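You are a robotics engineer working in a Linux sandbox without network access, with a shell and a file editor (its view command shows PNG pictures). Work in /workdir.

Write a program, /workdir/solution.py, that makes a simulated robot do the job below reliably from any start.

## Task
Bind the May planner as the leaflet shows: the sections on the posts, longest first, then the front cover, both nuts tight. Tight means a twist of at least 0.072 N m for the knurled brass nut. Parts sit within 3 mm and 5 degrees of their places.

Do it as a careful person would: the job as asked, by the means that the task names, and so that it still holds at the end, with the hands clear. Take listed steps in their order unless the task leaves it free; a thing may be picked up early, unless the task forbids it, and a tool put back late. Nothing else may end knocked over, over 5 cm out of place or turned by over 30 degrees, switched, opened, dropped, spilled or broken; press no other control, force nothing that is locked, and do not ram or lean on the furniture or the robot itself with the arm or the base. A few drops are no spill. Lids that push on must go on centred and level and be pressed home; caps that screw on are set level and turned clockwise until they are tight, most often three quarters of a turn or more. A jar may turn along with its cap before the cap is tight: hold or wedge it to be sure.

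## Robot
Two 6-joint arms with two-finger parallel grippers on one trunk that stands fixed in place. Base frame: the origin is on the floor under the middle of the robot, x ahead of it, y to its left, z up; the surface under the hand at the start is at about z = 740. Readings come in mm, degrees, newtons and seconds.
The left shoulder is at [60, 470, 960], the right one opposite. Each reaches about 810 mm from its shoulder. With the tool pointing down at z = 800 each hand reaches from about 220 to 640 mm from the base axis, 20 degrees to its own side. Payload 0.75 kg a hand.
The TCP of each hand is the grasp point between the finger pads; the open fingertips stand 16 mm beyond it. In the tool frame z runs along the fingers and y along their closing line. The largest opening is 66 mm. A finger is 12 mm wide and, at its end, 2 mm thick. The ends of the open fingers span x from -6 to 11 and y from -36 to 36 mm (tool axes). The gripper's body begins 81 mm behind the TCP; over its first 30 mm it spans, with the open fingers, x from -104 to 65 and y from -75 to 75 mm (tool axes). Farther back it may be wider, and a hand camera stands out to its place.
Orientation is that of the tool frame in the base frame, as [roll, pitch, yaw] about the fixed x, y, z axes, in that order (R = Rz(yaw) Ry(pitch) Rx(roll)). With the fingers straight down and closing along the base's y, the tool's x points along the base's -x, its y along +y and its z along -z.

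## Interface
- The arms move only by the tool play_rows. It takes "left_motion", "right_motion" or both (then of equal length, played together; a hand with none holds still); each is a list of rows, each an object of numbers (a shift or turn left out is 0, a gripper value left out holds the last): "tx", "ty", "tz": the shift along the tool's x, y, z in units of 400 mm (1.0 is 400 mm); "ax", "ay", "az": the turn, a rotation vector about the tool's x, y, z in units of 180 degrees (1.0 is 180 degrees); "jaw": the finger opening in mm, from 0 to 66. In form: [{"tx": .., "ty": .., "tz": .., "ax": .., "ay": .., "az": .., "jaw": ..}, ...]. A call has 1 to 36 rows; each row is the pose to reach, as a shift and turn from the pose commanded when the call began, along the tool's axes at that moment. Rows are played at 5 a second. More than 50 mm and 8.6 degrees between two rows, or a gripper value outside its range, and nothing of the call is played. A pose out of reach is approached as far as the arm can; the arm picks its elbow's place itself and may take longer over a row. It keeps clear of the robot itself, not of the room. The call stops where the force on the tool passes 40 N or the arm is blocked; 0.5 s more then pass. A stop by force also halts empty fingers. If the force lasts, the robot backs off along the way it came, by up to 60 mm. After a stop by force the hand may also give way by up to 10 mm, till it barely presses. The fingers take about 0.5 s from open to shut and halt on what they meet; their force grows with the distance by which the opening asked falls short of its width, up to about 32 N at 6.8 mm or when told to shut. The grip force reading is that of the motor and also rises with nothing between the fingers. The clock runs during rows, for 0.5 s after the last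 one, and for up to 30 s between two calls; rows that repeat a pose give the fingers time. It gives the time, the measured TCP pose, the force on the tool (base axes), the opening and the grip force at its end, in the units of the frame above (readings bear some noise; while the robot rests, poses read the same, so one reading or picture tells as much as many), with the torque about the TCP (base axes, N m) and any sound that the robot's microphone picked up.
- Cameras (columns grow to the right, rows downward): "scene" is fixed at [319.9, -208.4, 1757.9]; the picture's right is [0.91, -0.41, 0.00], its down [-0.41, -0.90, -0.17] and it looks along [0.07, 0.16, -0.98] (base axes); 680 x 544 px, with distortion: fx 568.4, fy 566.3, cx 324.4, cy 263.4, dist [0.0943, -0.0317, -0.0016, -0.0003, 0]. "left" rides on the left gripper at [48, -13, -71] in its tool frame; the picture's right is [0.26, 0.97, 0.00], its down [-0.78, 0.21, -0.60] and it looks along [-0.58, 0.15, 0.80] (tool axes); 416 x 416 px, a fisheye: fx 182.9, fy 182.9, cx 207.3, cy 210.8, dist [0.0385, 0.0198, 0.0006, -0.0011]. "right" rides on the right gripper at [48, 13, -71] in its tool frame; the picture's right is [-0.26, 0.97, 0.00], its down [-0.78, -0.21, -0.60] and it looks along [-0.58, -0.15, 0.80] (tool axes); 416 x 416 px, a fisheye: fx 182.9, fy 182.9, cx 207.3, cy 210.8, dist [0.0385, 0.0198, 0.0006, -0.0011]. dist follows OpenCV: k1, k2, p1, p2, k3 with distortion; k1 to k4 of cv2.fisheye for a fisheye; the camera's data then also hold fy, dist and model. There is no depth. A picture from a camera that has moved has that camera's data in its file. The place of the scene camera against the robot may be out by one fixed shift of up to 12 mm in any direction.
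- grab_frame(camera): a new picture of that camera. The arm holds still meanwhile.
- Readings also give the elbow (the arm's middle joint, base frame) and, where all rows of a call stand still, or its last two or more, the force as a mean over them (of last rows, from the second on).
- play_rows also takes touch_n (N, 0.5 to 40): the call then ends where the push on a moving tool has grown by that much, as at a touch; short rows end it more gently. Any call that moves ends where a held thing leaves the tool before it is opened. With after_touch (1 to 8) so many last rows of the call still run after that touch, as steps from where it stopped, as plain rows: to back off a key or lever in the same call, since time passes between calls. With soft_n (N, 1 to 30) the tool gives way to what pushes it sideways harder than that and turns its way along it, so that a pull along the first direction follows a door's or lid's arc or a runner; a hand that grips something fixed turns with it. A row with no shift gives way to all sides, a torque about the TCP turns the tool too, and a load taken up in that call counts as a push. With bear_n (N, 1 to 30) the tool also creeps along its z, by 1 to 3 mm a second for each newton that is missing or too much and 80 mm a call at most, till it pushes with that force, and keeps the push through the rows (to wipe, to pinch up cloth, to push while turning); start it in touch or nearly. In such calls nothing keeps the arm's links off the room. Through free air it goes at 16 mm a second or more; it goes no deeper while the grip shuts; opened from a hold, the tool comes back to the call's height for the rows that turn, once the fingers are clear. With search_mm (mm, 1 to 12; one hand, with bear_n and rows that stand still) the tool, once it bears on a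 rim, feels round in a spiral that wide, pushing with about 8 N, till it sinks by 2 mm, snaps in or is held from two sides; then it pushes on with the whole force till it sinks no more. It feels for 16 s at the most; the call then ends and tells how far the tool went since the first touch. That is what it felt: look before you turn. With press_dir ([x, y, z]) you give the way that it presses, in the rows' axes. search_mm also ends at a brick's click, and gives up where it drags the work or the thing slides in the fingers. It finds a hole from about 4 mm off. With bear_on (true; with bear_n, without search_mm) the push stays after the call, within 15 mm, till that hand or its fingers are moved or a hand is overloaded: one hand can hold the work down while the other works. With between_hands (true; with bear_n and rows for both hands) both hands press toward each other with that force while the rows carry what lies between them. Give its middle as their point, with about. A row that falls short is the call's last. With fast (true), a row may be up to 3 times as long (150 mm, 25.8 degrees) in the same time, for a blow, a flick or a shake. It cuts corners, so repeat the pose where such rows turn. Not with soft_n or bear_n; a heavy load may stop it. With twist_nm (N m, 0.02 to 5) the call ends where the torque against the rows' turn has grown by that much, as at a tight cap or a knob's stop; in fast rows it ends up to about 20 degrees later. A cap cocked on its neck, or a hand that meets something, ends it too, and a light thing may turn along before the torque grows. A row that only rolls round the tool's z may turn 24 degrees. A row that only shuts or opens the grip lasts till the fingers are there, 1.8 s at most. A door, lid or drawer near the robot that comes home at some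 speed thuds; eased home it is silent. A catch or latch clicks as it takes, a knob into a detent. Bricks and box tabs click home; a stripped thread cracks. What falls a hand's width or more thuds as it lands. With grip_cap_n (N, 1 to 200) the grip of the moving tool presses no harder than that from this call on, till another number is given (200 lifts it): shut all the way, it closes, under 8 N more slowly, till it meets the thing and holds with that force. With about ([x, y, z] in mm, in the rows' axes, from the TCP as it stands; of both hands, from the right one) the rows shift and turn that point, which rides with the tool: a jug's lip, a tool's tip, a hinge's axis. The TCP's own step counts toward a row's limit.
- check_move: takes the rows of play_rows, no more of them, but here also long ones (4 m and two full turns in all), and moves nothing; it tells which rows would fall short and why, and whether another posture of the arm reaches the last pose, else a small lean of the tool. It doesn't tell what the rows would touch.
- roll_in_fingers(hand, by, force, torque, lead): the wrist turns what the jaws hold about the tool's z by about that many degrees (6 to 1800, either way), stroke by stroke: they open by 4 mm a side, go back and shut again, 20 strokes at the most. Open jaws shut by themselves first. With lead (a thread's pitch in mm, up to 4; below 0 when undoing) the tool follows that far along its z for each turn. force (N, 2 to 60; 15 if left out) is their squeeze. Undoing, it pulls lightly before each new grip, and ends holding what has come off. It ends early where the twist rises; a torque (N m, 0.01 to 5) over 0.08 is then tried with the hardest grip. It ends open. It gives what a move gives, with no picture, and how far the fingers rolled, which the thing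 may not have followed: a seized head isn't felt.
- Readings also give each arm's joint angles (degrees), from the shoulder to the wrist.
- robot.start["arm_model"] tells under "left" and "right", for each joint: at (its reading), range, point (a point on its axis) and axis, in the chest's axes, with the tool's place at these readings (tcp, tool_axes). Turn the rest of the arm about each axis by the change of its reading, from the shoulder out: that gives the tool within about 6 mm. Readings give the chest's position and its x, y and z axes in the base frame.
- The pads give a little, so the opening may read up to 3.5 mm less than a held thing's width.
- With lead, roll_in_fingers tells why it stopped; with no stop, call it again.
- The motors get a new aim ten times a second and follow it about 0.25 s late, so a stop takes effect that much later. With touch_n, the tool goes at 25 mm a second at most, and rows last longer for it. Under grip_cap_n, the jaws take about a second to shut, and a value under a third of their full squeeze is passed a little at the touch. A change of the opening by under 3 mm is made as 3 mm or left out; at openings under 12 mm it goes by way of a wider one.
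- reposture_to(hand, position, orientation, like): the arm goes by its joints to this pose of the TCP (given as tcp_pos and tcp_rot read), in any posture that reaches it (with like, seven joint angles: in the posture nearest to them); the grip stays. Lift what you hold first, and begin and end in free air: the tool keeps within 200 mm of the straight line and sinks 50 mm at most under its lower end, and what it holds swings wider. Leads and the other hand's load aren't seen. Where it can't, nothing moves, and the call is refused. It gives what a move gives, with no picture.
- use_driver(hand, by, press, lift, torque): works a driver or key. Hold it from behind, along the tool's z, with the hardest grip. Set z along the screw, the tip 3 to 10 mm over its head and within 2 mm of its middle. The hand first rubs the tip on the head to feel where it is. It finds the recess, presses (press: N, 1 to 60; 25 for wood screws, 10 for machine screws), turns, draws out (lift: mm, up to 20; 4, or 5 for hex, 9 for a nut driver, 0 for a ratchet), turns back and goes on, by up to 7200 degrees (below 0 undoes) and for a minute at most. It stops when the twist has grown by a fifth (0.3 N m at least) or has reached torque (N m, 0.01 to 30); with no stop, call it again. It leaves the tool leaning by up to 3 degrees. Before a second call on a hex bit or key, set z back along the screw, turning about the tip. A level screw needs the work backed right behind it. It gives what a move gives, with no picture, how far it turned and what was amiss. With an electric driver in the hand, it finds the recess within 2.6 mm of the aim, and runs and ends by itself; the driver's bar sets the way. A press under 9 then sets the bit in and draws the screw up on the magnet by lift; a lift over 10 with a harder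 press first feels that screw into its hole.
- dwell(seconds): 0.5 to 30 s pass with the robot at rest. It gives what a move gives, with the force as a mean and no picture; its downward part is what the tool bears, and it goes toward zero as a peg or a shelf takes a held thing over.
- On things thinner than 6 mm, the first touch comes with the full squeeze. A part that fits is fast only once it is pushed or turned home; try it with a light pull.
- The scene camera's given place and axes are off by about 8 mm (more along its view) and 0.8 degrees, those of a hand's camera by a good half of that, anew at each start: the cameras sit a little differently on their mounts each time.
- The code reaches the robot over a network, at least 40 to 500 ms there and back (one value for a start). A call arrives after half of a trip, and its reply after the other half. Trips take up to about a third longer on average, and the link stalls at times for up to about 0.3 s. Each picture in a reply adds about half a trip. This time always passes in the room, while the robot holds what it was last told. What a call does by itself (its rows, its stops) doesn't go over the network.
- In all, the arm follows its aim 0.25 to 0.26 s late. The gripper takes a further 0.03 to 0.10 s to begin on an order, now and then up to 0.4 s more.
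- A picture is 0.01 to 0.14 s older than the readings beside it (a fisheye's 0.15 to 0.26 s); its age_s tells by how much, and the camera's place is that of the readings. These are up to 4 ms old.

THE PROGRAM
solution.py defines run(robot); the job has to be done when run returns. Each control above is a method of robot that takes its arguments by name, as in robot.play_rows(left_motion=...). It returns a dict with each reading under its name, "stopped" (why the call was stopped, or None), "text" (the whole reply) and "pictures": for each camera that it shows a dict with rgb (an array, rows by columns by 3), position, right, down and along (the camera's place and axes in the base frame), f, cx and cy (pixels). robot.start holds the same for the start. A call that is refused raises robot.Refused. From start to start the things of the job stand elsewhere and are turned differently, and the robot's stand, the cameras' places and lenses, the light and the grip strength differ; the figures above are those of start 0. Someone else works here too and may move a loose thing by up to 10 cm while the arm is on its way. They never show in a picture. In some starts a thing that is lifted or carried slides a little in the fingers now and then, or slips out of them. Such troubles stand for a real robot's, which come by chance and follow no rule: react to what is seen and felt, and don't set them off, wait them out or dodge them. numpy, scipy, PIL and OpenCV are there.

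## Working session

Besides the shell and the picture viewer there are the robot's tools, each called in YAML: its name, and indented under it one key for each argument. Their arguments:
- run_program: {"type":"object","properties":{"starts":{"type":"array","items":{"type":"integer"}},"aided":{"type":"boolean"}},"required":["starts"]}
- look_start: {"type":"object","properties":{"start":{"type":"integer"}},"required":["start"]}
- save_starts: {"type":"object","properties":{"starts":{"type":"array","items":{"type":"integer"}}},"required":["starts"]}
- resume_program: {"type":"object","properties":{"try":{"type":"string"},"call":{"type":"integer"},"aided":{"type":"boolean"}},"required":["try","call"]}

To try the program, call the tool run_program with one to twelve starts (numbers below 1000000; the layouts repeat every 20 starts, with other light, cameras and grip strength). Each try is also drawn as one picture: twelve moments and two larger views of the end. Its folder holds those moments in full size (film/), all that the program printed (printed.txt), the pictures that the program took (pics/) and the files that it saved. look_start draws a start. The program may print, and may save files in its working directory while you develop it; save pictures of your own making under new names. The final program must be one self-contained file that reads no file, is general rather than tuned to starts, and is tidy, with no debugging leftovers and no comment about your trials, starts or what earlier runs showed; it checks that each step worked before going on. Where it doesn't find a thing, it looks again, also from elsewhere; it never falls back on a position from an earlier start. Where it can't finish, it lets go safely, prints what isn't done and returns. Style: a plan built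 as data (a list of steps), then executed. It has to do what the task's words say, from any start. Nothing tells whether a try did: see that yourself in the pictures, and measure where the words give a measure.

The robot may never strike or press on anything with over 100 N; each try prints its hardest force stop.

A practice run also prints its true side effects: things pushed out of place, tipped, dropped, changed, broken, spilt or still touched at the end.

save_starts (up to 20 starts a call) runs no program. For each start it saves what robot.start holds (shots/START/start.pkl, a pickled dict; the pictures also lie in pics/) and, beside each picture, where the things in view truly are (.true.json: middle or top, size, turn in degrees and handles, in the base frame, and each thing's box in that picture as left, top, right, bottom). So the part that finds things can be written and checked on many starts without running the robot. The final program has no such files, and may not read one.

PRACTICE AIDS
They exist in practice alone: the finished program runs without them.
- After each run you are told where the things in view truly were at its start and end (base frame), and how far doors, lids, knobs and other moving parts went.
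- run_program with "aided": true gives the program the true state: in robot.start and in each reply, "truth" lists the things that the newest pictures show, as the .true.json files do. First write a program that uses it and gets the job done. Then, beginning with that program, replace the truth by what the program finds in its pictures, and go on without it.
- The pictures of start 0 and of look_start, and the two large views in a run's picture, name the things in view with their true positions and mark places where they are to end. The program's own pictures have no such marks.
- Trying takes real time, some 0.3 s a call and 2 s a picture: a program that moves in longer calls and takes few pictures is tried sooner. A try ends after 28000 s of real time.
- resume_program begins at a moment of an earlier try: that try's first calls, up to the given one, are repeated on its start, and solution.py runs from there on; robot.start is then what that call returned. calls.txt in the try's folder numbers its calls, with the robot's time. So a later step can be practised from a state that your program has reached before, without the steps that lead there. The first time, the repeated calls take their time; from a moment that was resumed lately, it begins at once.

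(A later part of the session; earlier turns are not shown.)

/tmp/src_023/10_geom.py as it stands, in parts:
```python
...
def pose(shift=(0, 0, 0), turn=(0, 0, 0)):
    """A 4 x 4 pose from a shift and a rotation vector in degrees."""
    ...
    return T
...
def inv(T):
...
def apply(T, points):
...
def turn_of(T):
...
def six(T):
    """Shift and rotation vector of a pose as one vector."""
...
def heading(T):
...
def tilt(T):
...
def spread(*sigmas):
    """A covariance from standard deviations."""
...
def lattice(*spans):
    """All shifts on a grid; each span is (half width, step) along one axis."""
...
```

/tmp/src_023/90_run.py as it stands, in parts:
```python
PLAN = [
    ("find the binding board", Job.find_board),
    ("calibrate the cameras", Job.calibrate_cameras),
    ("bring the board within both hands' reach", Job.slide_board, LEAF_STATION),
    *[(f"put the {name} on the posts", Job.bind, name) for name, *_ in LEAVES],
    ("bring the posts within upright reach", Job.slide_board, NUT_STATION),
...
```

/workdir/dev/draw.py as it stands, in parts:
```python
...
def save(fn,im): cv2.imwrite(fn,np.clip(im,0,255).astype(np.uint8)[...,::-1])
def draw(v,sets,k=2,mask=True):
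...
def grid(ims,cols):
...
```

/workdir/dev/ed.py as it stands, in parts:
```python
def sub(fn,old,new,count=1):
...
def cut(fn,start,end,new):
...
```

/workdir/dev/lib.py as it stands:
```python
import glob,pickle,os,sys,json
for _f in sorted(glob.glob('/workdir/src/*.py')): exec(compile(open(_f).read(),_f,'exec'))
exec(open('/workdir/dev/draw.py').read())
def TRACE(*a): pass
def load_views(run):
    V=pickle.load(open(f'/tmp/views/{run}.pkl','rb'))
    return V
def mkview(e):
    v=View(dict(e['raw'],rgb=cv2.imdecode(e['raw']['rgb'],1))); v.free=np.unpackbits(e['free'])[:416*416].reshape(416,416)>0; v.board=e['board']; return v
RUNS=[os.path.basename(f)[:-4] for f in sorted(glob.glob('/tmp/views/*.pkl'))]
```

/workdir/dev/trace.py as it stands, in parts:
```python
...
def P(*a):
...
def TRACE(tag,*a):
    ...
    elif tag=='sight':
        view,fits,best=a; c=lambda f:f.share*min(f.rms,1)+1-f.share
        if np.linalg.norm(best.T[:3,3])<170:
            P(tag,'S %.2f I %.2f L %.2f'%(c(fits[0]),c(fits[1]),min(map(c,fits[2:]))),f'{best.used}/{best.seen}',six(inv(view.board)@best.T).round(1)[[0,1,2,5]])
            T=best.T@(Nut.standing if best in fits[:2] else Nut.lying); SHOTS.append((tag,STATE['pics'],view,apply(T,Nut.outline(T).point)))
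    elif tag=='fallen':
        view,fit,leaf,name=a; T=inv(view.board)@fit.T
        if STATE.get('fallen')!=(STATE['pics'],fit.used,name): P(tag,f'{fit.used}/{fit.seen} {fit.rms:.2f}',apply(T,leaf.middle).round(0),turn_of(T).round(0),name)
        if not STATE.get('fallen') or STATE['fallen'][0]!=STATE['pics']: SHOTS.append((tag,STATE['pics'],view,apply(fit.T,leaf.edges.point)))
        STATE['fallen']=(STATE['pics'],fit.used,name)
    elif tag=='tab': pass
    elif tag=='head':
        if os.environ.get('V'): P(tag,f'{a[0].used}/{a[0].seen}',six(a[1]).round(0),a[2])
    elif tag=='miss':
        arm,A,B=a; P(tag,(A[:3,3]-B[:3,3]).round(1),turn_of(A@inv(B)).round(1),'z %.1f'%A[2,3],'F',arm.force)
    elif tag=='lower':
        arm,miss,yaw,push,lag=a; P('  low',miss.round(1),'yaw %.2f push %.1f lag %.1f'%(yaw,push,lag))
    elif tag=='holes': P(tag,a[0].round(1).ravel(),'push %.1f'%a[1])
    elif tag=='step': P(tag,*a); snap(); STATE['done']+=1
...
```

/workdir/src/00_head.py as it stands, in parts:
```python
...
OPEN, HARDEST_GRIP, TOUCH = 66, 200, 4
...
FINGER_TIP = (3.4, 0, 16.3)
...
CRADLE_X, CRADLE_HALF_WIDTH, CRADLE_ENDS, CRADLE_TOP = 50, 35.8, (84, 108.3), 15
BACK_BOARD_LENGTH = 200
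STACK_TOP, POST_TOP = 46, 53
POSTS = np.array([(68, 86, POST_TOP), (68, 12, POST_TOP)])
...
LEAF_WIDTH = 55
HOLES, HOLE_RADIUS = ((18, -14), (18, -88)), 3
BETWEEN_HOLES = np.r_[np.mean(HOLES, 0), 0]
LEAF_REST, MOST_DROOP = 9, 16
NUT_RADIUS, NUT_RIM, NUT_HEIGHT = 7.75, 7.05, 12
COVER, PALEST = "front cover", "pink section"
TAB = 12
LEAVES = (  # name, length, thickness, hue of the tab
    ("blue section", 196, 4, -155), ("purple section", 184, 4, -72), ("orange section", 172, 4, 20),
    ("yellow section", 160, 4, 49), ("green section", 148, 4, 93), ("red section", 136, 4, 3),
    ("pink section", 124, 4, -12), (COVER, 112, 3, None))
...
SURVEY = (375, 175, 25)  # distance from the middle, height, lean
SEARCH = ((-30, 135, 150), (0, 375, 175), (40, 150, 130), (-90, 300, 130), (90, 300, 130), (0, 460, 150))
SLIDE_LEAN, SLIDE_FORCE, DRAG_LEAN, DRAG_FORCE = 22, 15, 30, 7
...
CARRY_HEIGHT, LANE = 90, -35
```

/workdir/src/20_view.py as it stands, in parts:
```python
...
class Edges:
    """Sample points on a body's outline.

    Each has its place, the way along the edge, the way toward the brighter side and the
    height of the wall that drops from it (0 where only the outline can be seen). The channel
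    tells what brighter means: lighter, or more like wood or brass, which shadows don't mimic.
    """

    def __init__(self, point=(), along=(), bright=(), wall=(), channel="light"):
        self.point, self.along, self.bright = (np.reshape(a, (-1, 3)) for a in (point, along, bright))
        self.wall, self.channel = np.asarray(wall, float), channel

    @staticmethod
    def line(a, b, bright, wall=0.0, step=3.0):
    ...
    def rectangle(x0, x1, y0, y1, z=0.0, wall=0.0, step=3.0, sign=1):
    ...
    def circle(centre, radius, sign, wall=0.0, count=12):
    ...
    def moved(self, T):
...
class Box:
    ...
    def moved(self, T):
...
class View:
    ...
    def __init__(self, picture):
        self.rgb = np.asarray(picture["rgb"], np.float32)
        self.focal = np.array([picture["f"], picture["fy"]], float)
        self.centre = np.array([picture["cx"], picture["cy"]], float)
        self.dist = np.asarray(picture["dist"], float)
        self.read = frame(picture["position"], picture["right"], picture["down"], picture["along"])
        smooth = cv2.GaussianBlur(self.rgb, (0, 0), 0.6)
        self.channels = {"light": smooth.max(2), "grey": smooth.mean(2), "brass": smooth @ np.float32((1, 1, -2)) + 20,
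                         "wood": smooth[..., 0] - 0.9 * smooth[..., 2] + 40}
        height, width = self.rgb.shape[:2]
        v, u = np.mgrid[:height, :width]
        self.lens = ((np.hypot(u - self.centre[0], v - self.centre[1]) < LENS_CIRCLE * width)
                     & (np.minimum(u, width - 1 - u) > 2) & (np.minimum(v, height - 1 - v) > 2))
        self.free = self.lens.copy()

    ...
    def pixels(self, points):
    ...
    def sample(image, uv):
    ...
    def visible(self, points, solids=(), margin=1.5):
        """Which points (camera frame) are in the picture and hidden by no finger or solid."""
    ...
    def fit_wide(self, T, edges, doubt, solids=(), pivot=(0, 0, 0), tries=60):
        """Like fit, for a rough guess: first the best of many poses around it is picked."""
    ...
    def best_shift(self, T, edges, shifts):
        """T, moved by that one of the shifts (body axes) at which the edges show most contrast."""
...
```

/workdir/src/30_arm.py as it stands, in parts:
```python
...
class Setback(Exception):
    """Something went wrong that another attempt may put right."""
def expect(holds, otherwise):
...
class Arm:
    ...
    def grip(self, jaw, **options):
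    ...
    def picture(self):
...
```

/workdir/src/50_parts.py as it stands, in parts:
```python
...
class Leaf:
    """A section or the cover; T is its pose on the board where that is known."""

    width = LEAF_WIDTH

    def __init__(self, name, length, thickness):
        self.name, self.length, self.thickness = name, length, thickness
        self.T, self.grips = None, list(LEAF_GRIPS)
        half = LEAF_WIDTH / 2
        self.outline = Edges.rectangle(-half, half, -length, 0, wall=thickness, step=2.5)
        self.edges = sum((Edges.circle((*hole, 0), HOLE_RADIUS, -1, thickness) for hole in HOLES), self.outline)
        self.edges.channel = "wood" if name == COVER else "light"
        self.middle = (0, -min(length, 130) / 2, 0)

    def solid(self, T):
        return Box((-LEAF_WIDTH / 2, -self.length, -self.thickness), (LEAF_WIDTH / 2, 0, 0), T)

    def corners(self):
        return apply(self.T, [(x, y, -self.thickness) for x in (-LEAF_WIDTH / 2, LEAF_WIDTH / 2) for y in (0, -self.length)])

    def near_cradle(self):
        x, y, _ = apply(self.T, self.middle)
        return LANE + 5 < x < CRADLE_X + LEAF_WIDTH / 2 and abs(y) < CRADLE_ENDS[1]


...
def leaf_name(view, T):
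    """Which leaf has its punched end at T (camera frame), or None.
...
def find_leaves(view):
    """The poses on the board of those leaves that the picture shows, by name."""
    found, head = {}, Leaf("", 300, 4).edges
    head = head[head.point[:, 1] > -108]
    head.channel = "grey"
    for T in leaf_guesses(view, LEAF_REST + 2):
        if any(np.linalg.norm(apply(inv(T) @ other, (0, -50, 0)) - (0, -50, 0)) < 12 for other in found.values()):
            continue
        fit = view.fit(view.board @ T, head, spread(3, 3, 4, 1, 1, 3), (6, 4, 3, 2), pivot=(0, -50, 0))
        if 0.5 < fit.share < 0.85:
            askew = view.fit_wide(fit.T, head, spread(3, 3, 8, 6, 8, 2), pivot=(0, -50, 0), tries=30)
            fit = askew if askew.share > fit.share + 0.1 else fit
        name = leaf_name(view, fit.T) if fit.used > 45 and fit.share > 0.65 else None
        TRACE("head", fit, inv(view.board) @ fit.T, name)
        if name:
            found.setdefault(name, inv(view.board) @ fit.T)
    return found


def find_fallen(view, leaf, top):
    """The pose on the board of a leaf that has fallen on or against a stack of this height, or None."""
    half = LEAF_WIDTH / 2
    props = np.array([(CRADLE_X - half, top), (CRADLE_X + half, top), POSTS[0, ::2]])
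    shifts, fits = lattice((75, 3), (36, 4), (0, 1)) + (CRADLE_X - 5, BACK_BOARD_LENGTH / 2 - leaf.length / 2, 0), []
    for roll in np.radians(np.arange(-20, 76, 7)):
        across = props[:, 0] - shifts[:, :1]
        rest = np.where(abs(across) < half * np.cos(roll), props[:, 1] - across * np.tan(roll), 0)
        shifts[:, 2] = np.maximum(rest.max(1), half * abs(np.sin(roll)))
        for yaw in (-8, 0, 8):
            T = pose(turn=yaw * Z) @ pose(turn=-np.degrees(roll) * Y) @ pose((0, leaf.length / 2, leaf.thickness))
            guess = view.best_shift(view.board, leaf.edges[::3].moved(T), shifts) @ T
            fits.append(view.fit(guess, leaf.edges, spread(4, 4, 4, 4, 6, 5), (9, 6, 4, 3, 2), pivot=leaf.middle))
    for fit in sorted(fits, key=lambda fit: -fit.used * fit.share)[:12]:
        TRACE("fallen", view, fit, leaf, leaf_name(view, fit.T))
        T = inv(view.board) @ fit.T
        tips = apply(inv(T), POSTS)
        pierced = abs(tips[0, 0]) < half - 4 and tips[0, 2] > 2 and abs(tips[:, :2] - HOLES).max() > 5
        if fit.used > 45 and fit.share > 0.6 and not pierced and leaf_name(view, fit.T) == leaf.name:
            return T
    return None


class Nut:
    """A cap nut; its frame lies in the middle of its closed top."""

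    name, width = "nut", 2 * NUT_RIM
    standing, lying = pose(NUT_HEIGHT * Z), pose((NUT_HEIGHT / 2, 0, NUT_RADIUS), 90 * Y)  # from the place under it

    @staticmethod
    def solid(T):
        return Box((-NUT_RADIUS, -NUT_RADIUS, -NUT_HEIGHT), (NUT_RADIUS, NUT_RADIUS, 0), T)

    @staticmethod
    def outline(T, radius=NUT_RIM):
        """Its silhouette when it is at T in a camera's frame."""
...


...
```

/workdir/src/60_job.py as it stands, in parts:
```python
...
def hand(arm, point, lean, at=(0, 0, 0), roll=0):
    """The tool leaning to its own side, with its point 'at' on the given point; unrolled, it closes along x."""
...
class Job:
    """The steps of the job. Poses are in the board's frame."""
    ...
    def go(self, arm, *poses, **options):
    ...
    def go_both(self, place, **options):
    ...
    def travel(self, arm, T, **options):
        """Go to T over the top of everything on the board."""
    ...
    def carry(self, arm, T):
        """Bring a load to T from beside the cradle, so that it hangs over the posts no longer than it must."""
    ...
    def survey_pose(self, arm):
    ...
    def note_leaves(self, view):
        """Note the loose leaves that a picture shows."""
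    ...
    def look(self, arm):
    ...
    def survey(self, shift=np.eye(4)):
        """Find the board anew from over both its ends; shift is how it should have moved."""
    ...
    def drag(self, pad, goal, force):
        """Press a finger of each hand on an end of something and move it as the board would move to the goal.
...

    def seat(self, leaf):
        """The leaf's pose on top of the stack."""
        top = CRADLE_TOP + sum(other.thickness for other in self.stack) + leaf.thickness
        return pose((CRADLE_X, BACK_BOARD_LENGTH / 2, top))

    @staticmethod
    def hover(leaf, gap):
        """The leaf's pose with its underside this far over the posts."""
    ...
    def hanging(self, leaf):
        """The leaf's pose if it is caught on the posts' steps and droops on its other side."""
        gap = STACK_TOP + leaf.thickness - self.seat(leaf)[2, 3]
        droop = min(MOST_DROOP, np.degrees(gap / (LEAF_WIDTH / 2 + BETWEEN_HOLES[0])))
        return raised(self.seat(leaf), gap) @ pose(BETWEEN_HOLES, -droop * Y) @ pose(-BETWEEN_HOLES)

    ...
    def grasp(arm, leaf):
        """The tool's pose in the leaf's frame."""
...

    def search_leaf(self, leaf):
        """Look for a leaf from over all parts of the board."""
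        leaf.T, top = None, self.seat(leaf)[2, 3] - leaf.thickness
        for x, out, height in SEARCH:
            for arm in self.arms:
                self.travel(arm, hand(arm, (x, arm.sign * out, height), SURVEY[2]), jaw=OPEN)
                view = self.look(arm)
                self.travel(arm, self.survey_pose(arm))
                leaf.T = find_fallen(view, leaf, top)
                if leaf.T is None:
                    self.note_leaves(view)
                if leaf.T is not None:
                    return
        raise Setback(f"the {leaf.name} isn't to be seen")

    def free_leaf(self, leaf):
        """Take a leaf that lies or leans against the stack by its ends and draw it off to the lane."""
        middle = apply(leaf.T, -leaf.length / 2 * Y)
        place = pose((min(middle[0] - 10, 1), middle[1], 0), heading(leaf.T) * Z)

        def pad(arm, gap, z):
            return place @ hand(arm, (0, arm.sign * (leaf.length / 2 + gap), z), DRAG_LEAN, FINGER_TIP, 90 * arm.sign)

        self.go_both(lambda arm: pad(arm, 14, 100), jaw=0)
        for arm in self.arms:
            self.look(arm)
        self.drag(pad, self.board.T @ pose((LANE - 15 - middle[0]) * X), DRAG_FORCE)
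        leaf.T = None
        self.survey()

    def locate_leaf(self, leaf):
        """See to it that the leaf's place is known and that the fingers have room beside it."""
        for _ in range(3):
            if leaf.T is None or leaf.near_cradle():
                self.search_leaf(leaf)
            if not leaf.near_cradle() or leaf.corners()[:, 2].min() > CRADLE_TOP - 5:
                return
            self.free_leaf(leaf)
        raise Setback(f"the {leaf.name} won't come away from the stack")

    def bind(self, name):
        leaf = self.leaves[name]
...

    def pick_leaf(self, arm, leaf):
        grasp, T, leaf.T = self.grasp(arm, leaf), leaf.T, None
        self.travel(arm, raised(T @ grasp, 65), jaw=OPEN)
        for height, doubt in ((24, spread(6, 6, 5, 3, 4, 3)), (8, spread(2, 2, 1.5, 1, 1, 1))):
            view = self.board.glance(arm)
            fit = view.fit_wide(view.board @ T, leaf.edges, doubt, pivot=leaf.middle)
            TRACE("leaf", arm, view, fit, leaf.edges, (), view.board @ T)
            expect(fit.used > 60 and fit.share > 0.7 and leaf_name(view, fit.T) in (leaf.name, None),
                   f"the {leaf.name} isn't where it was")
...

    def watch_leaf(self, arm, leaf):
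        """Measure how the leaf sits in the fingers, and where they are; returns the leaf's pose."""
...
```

View /tmp/m.png

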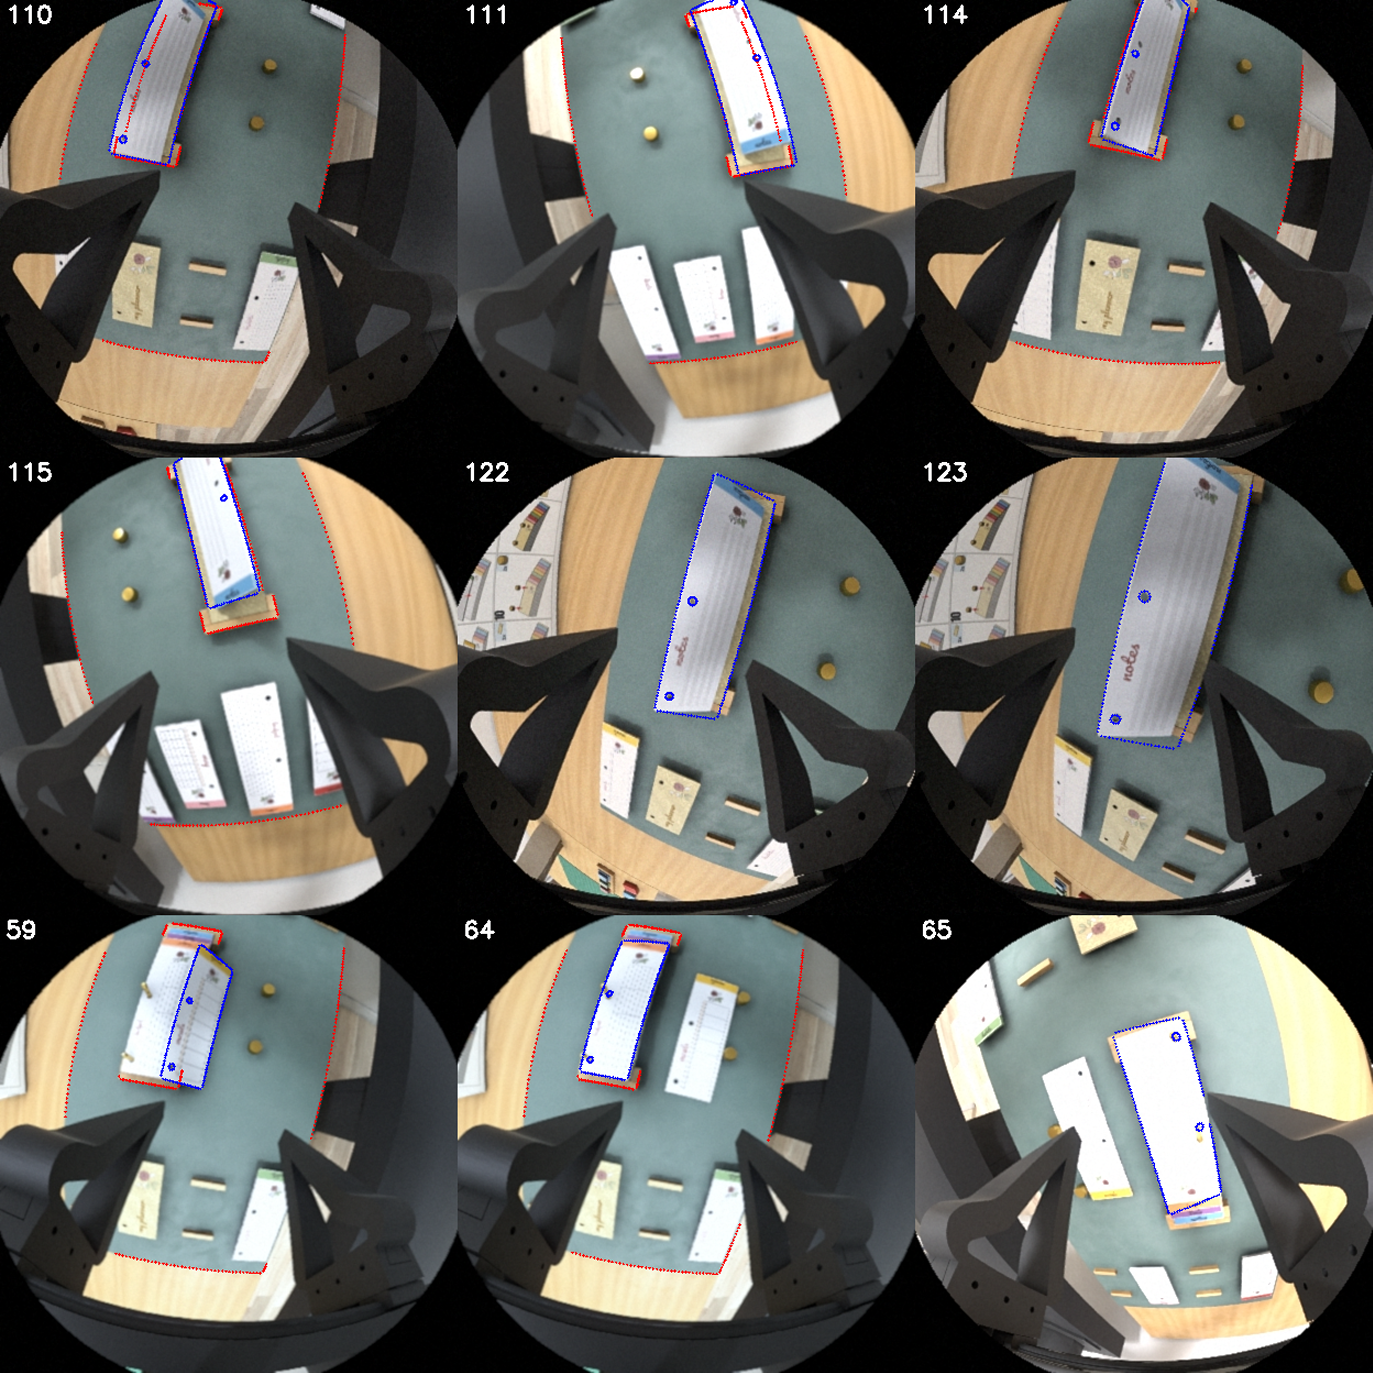

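```bash
cd /workdir && for s in 0 2 8 20 32 37; do python dev/views.py 025_start$s > /dev/null 2>&1 & if (( s==2 || s==20 )); then wait; fi; done; wait; ls -la /tmp/views/025*.pkl
cat > /tmp/ed1.py <<'EOF'
exec(open('/workdir/dev/ed.py').read())
sub('20_view.py','''        self.channels = {"light": smooth.max(2), "grey": smooth.mean(2), "brass": smooth @ np.float32((1, 1, -2)) + 20,
                         "wood": smooth[..., 0] - 0.9 * smooth[..., 2] + 40}''','''        self.channels = {"light": smooth.max(2), "grey": smooth.mean(2), "white": smooth.min(2),
                         "brass": smooth @ np.float32((1, 1, -2)) + 20, "wood": smooth @ np.float32((1, 0, -0.9)) + 40}''')
sub('20_view.py','''    tells what brighter means: lighter, or more like wood or brass, which shadows don't mimic.''','''    tells what brighter means: lighter, whiter, or more like wood or brass, which shadows don't mimic.''')
cut('50_parts.py','        half = LEAF_WIDTH / 2\n        self.outline','    def solid','''        self.middle = (0, -min(length, 130) / 2, 0)
        self.edges = self.outline(length, "wood" if name == COVER else "light")
        self.page = self.edges if name == COVER else self.outline(length - TAB, "white")

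    def outline(self, length, channel):
        edges = Edges.rectangle(-LEAF_WIDTH / 2, LEAF_WIDTH / 2, -length, 0, wall=self.thickness, step=2.5)
        edges.channel = channel
        return sum((Edges.circle((*hole, 0), HOLE_RADIUS, -1, self.thickness) for hole in HOLES), edges)

''')
sub('50_parts.py','''    """A section or the cover; T is its pose on the board where that is known."""''','''    """A section or the cover; T is its pose on the board where that is known.

    Its edges show against the board; those of its page, without the tab, also on the stack.
    """''')
sub('50_parts.py','''    found, head = {}, Leaf("", 300, 4).edges
    head = head[head.point[:, 1] > -108]
    head.channel = "grey"
''','''    found, head = {}, Leaf("", 300, 4).outline(300, "grey")
    head = head[head.point[:, 1] > -108]
''')
cut('50_parts.py','def find_fallen','class Nut:','''def resting_places(roll, top):
    """Where the middle of a leaf's underside can rest, at this roll, about a stack of this height."""
    x, across = np.arange(LANE, 120, 2.0), np.arange(-LEAF_WIDTH / 2 - 3, LEAF_WIDTH / 2 + 3.1)
    under = x[:, None] + across * np.cos(np.radians(roll))
    ground = np.maximum(top * (abs(under - CRADLE_X) < LEAF_WIDTH / 2), POST_TOP * (abs(under - POSTS[0, 0]) < 2))
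    needed = ground - across * np.sin(np.radians(roll))
    z = needed[:, 3:-3].max(1)
    propped = np.minimum(needed[:, across < 0].max(1), needed[:, across > 0].max(1)) > z - 3.5
    return np.column_stack([x, 0 * x, z])[propped]


def shows_holes(view, T):
    """Whether there is a dark dot at each hole of a leaf at T (camera frame) that is in the picture."""
    depths = []
    for hole in HOLES:
        points = apply(T, np.vstack([(*hole, 0), Edges.circle((*hole, 0), 2 * HOLE_RADIUS, 1).point]))
        if view.visible(points).all():
            grey = view.sample(view.channels["grey"], view.pixels(points))
            depths.append(1 - grey[0] / np.median(grey[1:]))
    TRACE("dots", depths)
    return min(depths, default=0) > 0.1


def find_fallen(view, leaf, top, threaded):
    """The pose on the board of a leaf that has fallen on or against a stack of this height, or None.

    Threaded are the poses that it has if it came down over the posts.
    """
    guesses, fits = [view.board @ T for T in threaded], []
    for roll in range(-48, 77, 4):
        shifts = (resting_places(roll, top)[:, None] + lattice((0, 1), (36, 3), (0, 1))).reshape(-1, 3)
        for yaw in (-8, -4, 0, 4, 8) if len(shifts) else ():
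            T = pose((0, (BACK_BOARD_LENGTH - leaf.length) / 2, 0), yaw * Z) @ pose(turn=-roll * Y)
            T = T @ pose((0, leaf.length / 2, leaf.thickness))
            guesses.append(view.best_shift(view.board, leaf.page[::3].moved(T), shifts) @ T)
    for guess in guesses:
        fit = view.fit(guess, leaf.page, spread(3, 3, 1, 1, 1.5, 3), (5, 3, 2, 2), pivot=leaf.middle)
        drift = six(pose(-np.array(leaf.middle)) @ inv(guess) @ fit.T @ pose(leaf.middle))
        if fit.used > 45 and fit.share > 0.55 and abs(drift[2:5]).max() < 5 and shows_holes(view, fit.T):
            fits.append(fit)
    for fit in sorted(fits, key=lambda fit: -fit.used * fit.share)[:3]:
        TRACE("fallen", view, fit, leaf, leaf_name(view, fit.T))
        if leaf_name(view, fit.T) == leaf.name:
            return inv(view.board) @ fit.T
    return None


''')
EOF
python /tmp/ed1.py
sed -i "s/elif tag=='tab': pass/elif tag in('tab','dots'): pass/; s/apply(fit.T,leaf.edges.point)/apply(fit.T,leaf.page.point)/" dev/trace.py
cat > /tmp/f2.py <<'EOF'
exec(open('/workdir/dev/lib.py').read())
import time
def TRACE(tag,*a):
    if tag=='fallen':
        view,fit,leaf,name=a; T=inv(view.board)@fit.T; print('  ',f'{fit.used}/{fit.seen} {fit.rms:.2f}',apply(T,leaf.middle).round(0),turn_of(T).round(0),name and name[:4],end='')
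        if not seen: ims.append(draw(view,[(apply(fit.T,leaf.page.point),(255,0,0))],1,False))
        seen.append(1)
ims=[]
class J(Job):
    def __init__(s,e):
        s.leaves={n:Leaf(n,l,t) for n,l,t,_ in LEAVES}; s.stack=[s.leaves[n] for n in e['stack']]
CASES=eval(sys.argv[1])
for run,ns in CASES:
    V=load_views(run)
    for e in V:
        if e['n'] in ns:
            j=J(e); leaf=j.leaves[LEAVES[len(j.stack)][0]]; v=mkview(e); seen=[]; t=time.time()
            print(run[4:],e['n'],e['side'][0],leaf.name[:4],end=''); T=find_fallen(v,leaf,j.seat(leaf)[2,3]-leaf.thickness,(j.seat(leaf),j.hanging(leaf))); print(' ->',T is not None,'%.1fs'%(time.time()-t))
            if not seen: ims.append(v.rgb)
save('/tmp/m.png',grid(ims,5))
EOF
python /tmp/f2.py "[('025_start0',[27,32,51]),('025_start2',[29,34]),('025_start8',[17,40,59,64,83,88]),('025_start20',[110,111,114,115,126]),('025_start37',[59,64]),('025_start32',[57,62])]"
```

```text
-rw-r--r-- 1 agent agent 18821000 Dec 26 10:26 /tmp/views/025_start0.pkl
-rw-r--r-- 1 agent agent 13975521 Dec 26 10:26 /tmp/views/025_start2.pkl
-rw-r--r-- 1 agent agent 34784631 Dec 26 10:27 /tmp/views/025_start20.pkl
-rw-r--r-- 1 agent agent 23524230 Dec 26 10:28 /tmp/views/025_start32.pkl
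-rw-r--r-- 1 agent agent 20214751 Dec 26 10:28 /tmp/views/025_start37.pkl
-rw-r--r-- 1 agent agent 39617104 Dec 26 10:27 /tmp/views/025_start8.pkl
start0 27 l purp   196/196 0.16 [-17.  49.   7.] [1. 1. 0.] purp -> True 1.7s
start0 32 l purp   168/192 0.15 [49. 35. 22.] [0. 1. 0.] blue -> False 1.8s
start0 51 l yell   144/174 0.15 [29. 38. 33.] [ 1.  1. -2.] yell -> True 1.8s
start2 29 l purp   146/195 0.17 [34. 38. 25.] [ 1.  0. -4.] purp -> True 1.9s
start2 34 l purp   129/194 0.16 [30. 36. 26.] [1. 0. 0.] purp -> True 1.8s
start8 17 l blue   204/204 0.14 [37. 38. 21.] [1. 0. 1.] blue -> True 1.9s
start8 40 l oran   175/181 0.24 [43. 38. 43.] [  0. -32.  -0.] oran -> True 1.7s
start8 59 l gree   106/107 0.13 [14. 38. 26.] [ -0. -55.   0.] gree -> True 1.7s
start8 64 l gree   168/168 0.17 [-40.  35.   6.] [0. 1. 1.] gree -> True 1.8s
start8 83 l pink   144/147 0.24 [-10.  39.  13.] [ -0. -16.   0.] pink -> True 1.7s
start8 88 l pink   122/143 0.24 [49. 39. 42.] [-0.  2. -0.] red  -> False 1.6s
start20 110 l blue   112/118 0.22 [48. 43. 42.] [  1. -48.  -0.] blue -> True 1.8s
start20 111 r blue   108/112 0.16 [49. 43. 40.] [ -1. -46.   0.] blue -> True 1.7s
start20 114 l blue   84/97 0.39 [46. 44. 45.] [  1. -37.  -0.] None   82/95 0.17 [49. 43. 40.] [ -1. -47.   1.] None   79/90 0.09 [49. 44. 43.] [  1. -48.  -1.] None -> False 1.9s
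start20 115 r blue   77/78 0.09 [49. 42. 39.] [ -3. -47.   2.] blue -> True 1.7s
start20 126 l blue   173/182 0.17 [43. 43. 38.] [  1. -40.   3.] blue -> True 1.7s
start37 59 l yell   114/114 0.17 [ 9. 37. 22.] [  0. -41.  -0.] yell -> True 1.8s
start37 64 l yell   179/180 0.21 [-46.  38.   7.] [ 1.  2. -1.] yell -> True 1.8s
start32 57 l yell   113/113 0.22 [11. 36. 24.] [ -0. -46.  -0.] yell -> True 1.8s
start32 62 l yell   175/178 0.20 [-45.  43.   8.] [1. 1. 1.] yell -> True 1.6s
```

```bash
cd /workdir && cat > /tmp/f3.py <<'EOF'
exec(open('/workdir/dev/lib.py').read())
class J(Job):
    def __init__(s,e):
        s.leaves={n:Leaf(n,l,t) for n,l,t,_ in LEAVES}; s.stack=[s.leaves[n] for n in e['stack']]
ims=[]
for run,n0,ns in [('025_start0',51,[52,56]),('025_start2',34,[37,41,45]),('025_start8',17,[20,21]),('025_start8',40,[41,42]),('025_start20',110,[122,123])]:
    V={e['n']:e for e in load_views(run)}; j=J(V[n0]); leaf=j.leaves[LEAVES[len(j.stack)][0]]
    T=find_fallen(mkview(V[n0]),leaf,j.seat(leaf)[2,3]-leaf.thickness,())
    for n in ns:
        v=mkview(V[n])
        for d in (spread(6,6,5,3,4,3),spread(5,5,3,1,1,1.5)):
            fit=v.fit_wide(v.board@T,leaf.page,d,pivot=leaf.middle); S=inv(v.board)@fit.T
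            print(run,n,f'{fit.used}/{fit.seen} {fit.rms:.2f}',(apply(S,leaf.middle)-apply(T,leaf.middle)).round(0),turn_of(inv(T)@S).round(0),shows_holes(v,fit.T),leaf_name(v,fit.T),end=' | ')
        print(); ims.append(draw(v,[(apply(fit.T,leaf.page.point),(255,0,0))],1,False))
save('/tmp/m.png',grid(ims,4))
EOF
python /tmp/f3.py
```

```text
025_start0 52 142/177 0.18 [ 1. -0. -1.] [-0. -1. -0.] True yellow section | 025_start0 52 142/177 0.18 [ 1. -0. -1.] [-0. -1. -0.] True yellow section | 
025_start0 56 123/177 0.15 [ 1. -0. -1.] [ 0. -1. -0.] True yellow section | 025_start0 56 123/177 0.15 [ 1. -0. -1.] [ 0. -1. -0.] True yellow section | 
025_start2 37 131/197 0.18 [ 1. -1. -2.] [-1. -1. -0.] True purple section | 025_start2 37 131/197 0.18 [ 1. -1. -1.] [-0. -1. -0.] True purple section | 
025_start2 41 138/196 0.12 [ 1. -1. -2.] [-1. -0. -0.] True purple section | 025_start2 41 138/196 0.13 [ 1. -1. -2.] [-1. -0. -0.] True purple section | 
025_start2 45 130/196 0.20 [ 1. -1. -1.] [-1. -1. -0.] True purple section | 025_start2 45 130/196 0.20 [ 1. -1. -1.] [-1. -1. -0.] True purple section | 
025_start8 20 202/207 0.24 [ 1. -0.  0.] [-0.  2.  0.] True blue section | 025_start8 20 207/207 0.25 [ 1. -0.  0.] [-0.  1.  0.] True blue section | 
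025_start8 21 202/202 0.20 [ 1. -1.  0.] [-1.  0.  0.] True blue section | 025_start8 21 202/202 0.19 [ 1. -1.  0.] [-1.  0.  0.] True blue section | 
025_start8 41 173/175 0.25 [ 1. -2.  1.] [-2. -1.  1.] True orange section | 025_start8 41 173/175 0.25 [ 1. -2.  1.] [-2. -1.  1.] True orange section | 
025_start8 42 167/172 0.21 [ 1. -0.  1.] [-2. -2.  1.] False orange section | 025_start8 42 167/172 0.21 [ 1. -0.  1.] [-2. -2.  1.] False orange section | 
025_start20 122 119/126 0.17 [-0. -4.  1.] [-1.  1.  0.] True blue section | 025_start20 122 121/127 0.20 [-0. -4.  2.] [-1.  0.  0.] True blue section | 
025_start20 123 118/121 0.19 [-1. -6.  1.] [-1.  1.  0.] True blue section | 025_start20 123 118/120 0.22 [-1. -6.  1.] [-1.  1.  0.] True blue section | 
```

```bash
cd /workdir && cat > /tmp/ed2.py <<'EOF'
exec(open('/workdir/dev/ed.py').read())
cut('60_job.py','    def search_leaf','    def bind(','''    def search_leaf(self, leaf):
        """Look for a leaf from over all parts of the board."""
        leaf.T = None
        for x, out, height in SEARCH:
            for arm in self.arms:
                self.travel(arm, hand(arm, (x, arm.sign * out, height), SURVEY[2]), jaw=OPEN)
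                view = self.look(arm)
                self.travel(arm, self.survey_pose(arm))
                self.note_leaves(view)
                if leaf.T is None or leaf.near_cradle():
                    leaf.T = find_fallen(view, leaf, self.top(), (self.seat(leaf), self.hanging(leaf)))
                if leaf.T is not None:
                    return
        raise Setback(f"the {leaf.name} isn't to be seen")

    def free_leaf(self, leaf):
        """Take a leaf that leans against the stack or the posts by its ends and draw it off to the lane."""
        x, y, _ = apply(leaf.T, -leaf.length / 2 * Y)
        place = pose((x - 10, y, self.top() + 12) if leaf.on_stack() else (min(x - 10, 1), y, 0), heading(leaf.T) * Z)

        def pad(arm, gap, z):
            return place @ hand(arm, (0, arm.sign * (leaf.length / 2 + gap), z), DRAG_LEAN, FINGER_TIP, 90 * arm.sign)

        self.go_both(lambda arm: pad(arm, 14, 100 - place[2, 3]), jaw=0)
        for arm in self.arms:
            self.look(arm)
        self.drag(pad, self.board.T @ pose((LANE - 15 - x) * X), DRAG_FORCE)
        leaf.T = None
        self.survey()

    def locate_leaf(self, leaf):
        """See to it that the leaf's place is known and that the fingers have room beside it."""
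        for _ in range(3):
            if leaf.T is None or leaf.near_cradle():
                self.search_leaf(leaf)
            if not leaf.near_cradle() or leaf.on_stack() and tilt(leaf.T) < STEEPEST:
                return
            self.free_leaf(leaf)
        raise Setback(f"the {leaf.name} won't come away from the stack")

''')
sub('60_job.py','''    def seat(self, leaf):
        """The leaf's pose on top of the stack."""
        top = CRADLE_TOP + sum(other.thickness for other in self.stack) + leaf.thickness
        return pose((CRADLE_X, BACK_BOARD_LENGTH / 2, top))
''','''    def top(self):
        return CRADLE_TOP + sum(leaf.thickness for leaf in self.stack)

    def seat(self, leaf):
        """The leaf's pose on top of the stack."""
        return pose((CRADLE_X, BACK_BOARD_LENGTH / 2, self.top() + leaf.thickness))
''')
sub('60_job.py','''        gap = STACK_TOP + leaf.thickness - self.seat(leaf)[2, 3]
''','''        gap = STACK_TOP - self.top()
''')
sub('60_job.py','''        grasp, T, leaf.T = self.grasp(arm, leaf), leaf.T, None
''','''        edges, least = (leaf.page, 0.55) if leaf.near_cradle() else (leaf.edges, 0.7)
        grasp, T, leaf.T = self.grasp(arm, leaf), leaf.T, None
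''')
sub('60_job.py','''            fit = view.fit_wide(view.board @ T, leaf.edges, doubt, pivot=leaf.middle)
            TRACE("leaf", arm, view, fit, leaf.edges, (), view.board @ T)
            expect(fit.used > 60 and fit.share > 0.7 and''','''            fit = view.fit_wide(view.board @ T, edges, doubt, pivot=leaf.middle)
            TRACE("leaf", arm, view, fit, edges, (), view.board @ T)
            expect(fit.used > 60 and fit.share > least and''')
cut('50_parts.py','    def corners(self)','    def near_cradle','''    def on_stack(self):
        sides = apply(self.T, [(x, -self.length / 2, -self.thickness) for x in (-LEAF_WIDTH / 2, LEAF_WIDTH / 2)])
        return sides[:, 2].min() > CRADLE_TOP - 5

''')
sub('00_head.py','LEAF_REST, MOST_DROOP = 9, 16','LEAF_REST, MOST_DROOP, STEEPEST = 9, 16, 35')
EOF
python /tmp/ed2.py
cat > dev/e12.py <<'EOF'
# injected troubles: every leaf is dropped once, mostly over the posts; the nuts are left out
SEED=[None]; DONE=set()
def seed(job):
    if SEED[0] is None: SEED[0]=int(abs(job.robot.start['left_tcp_pos'][0])*10)
    return SEED[0]
_thread=Job.thread_leaf
def thread(self,arm,leaf):
    k=len(self.stack)
    if leaf.name not in DONE:
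        DONE.add(leaf.name); r=np.random.default_rng(seed(self)+k); u=r.uniform()
        x,y,gap=(r.uniform(47,53),r.uniform(-3,3),r.uniform(4,26)) if u<0.55 else (r.uniform(-22,47),0,24) if u<0.85 else (LANE,arm.sign*r.uniform(-20,120),30)
        self.carry(arm,pose((x-CRADLE_X,y,0))@self.hover(leaf,28)@inv(arm.held))
        if u<0.55:
            self.watch_leaf(arm,leaf); self.go(arm,pose((x-CRADLE_X,y,0))@self.hover(leaf,gap)@inv(arm.held),pace=3)
        P('DROP',leaf.name,'x %.0f y %.0f gap %.0f'%(x,y,gap))
        arm.grip(OPEN); raise Setback('injected drop at %.0f'%x)
    _thread(self,arm,leaf)
Job.thread_leaf=thread
del PLAN[11:]
_print=print
def print(*a):
    if 'injected' not in a[0]: _print(*[str(x)[:110] for x in a])
EOF
python dev/build.py - - dev/e12.py
```

```text
(no output)
```

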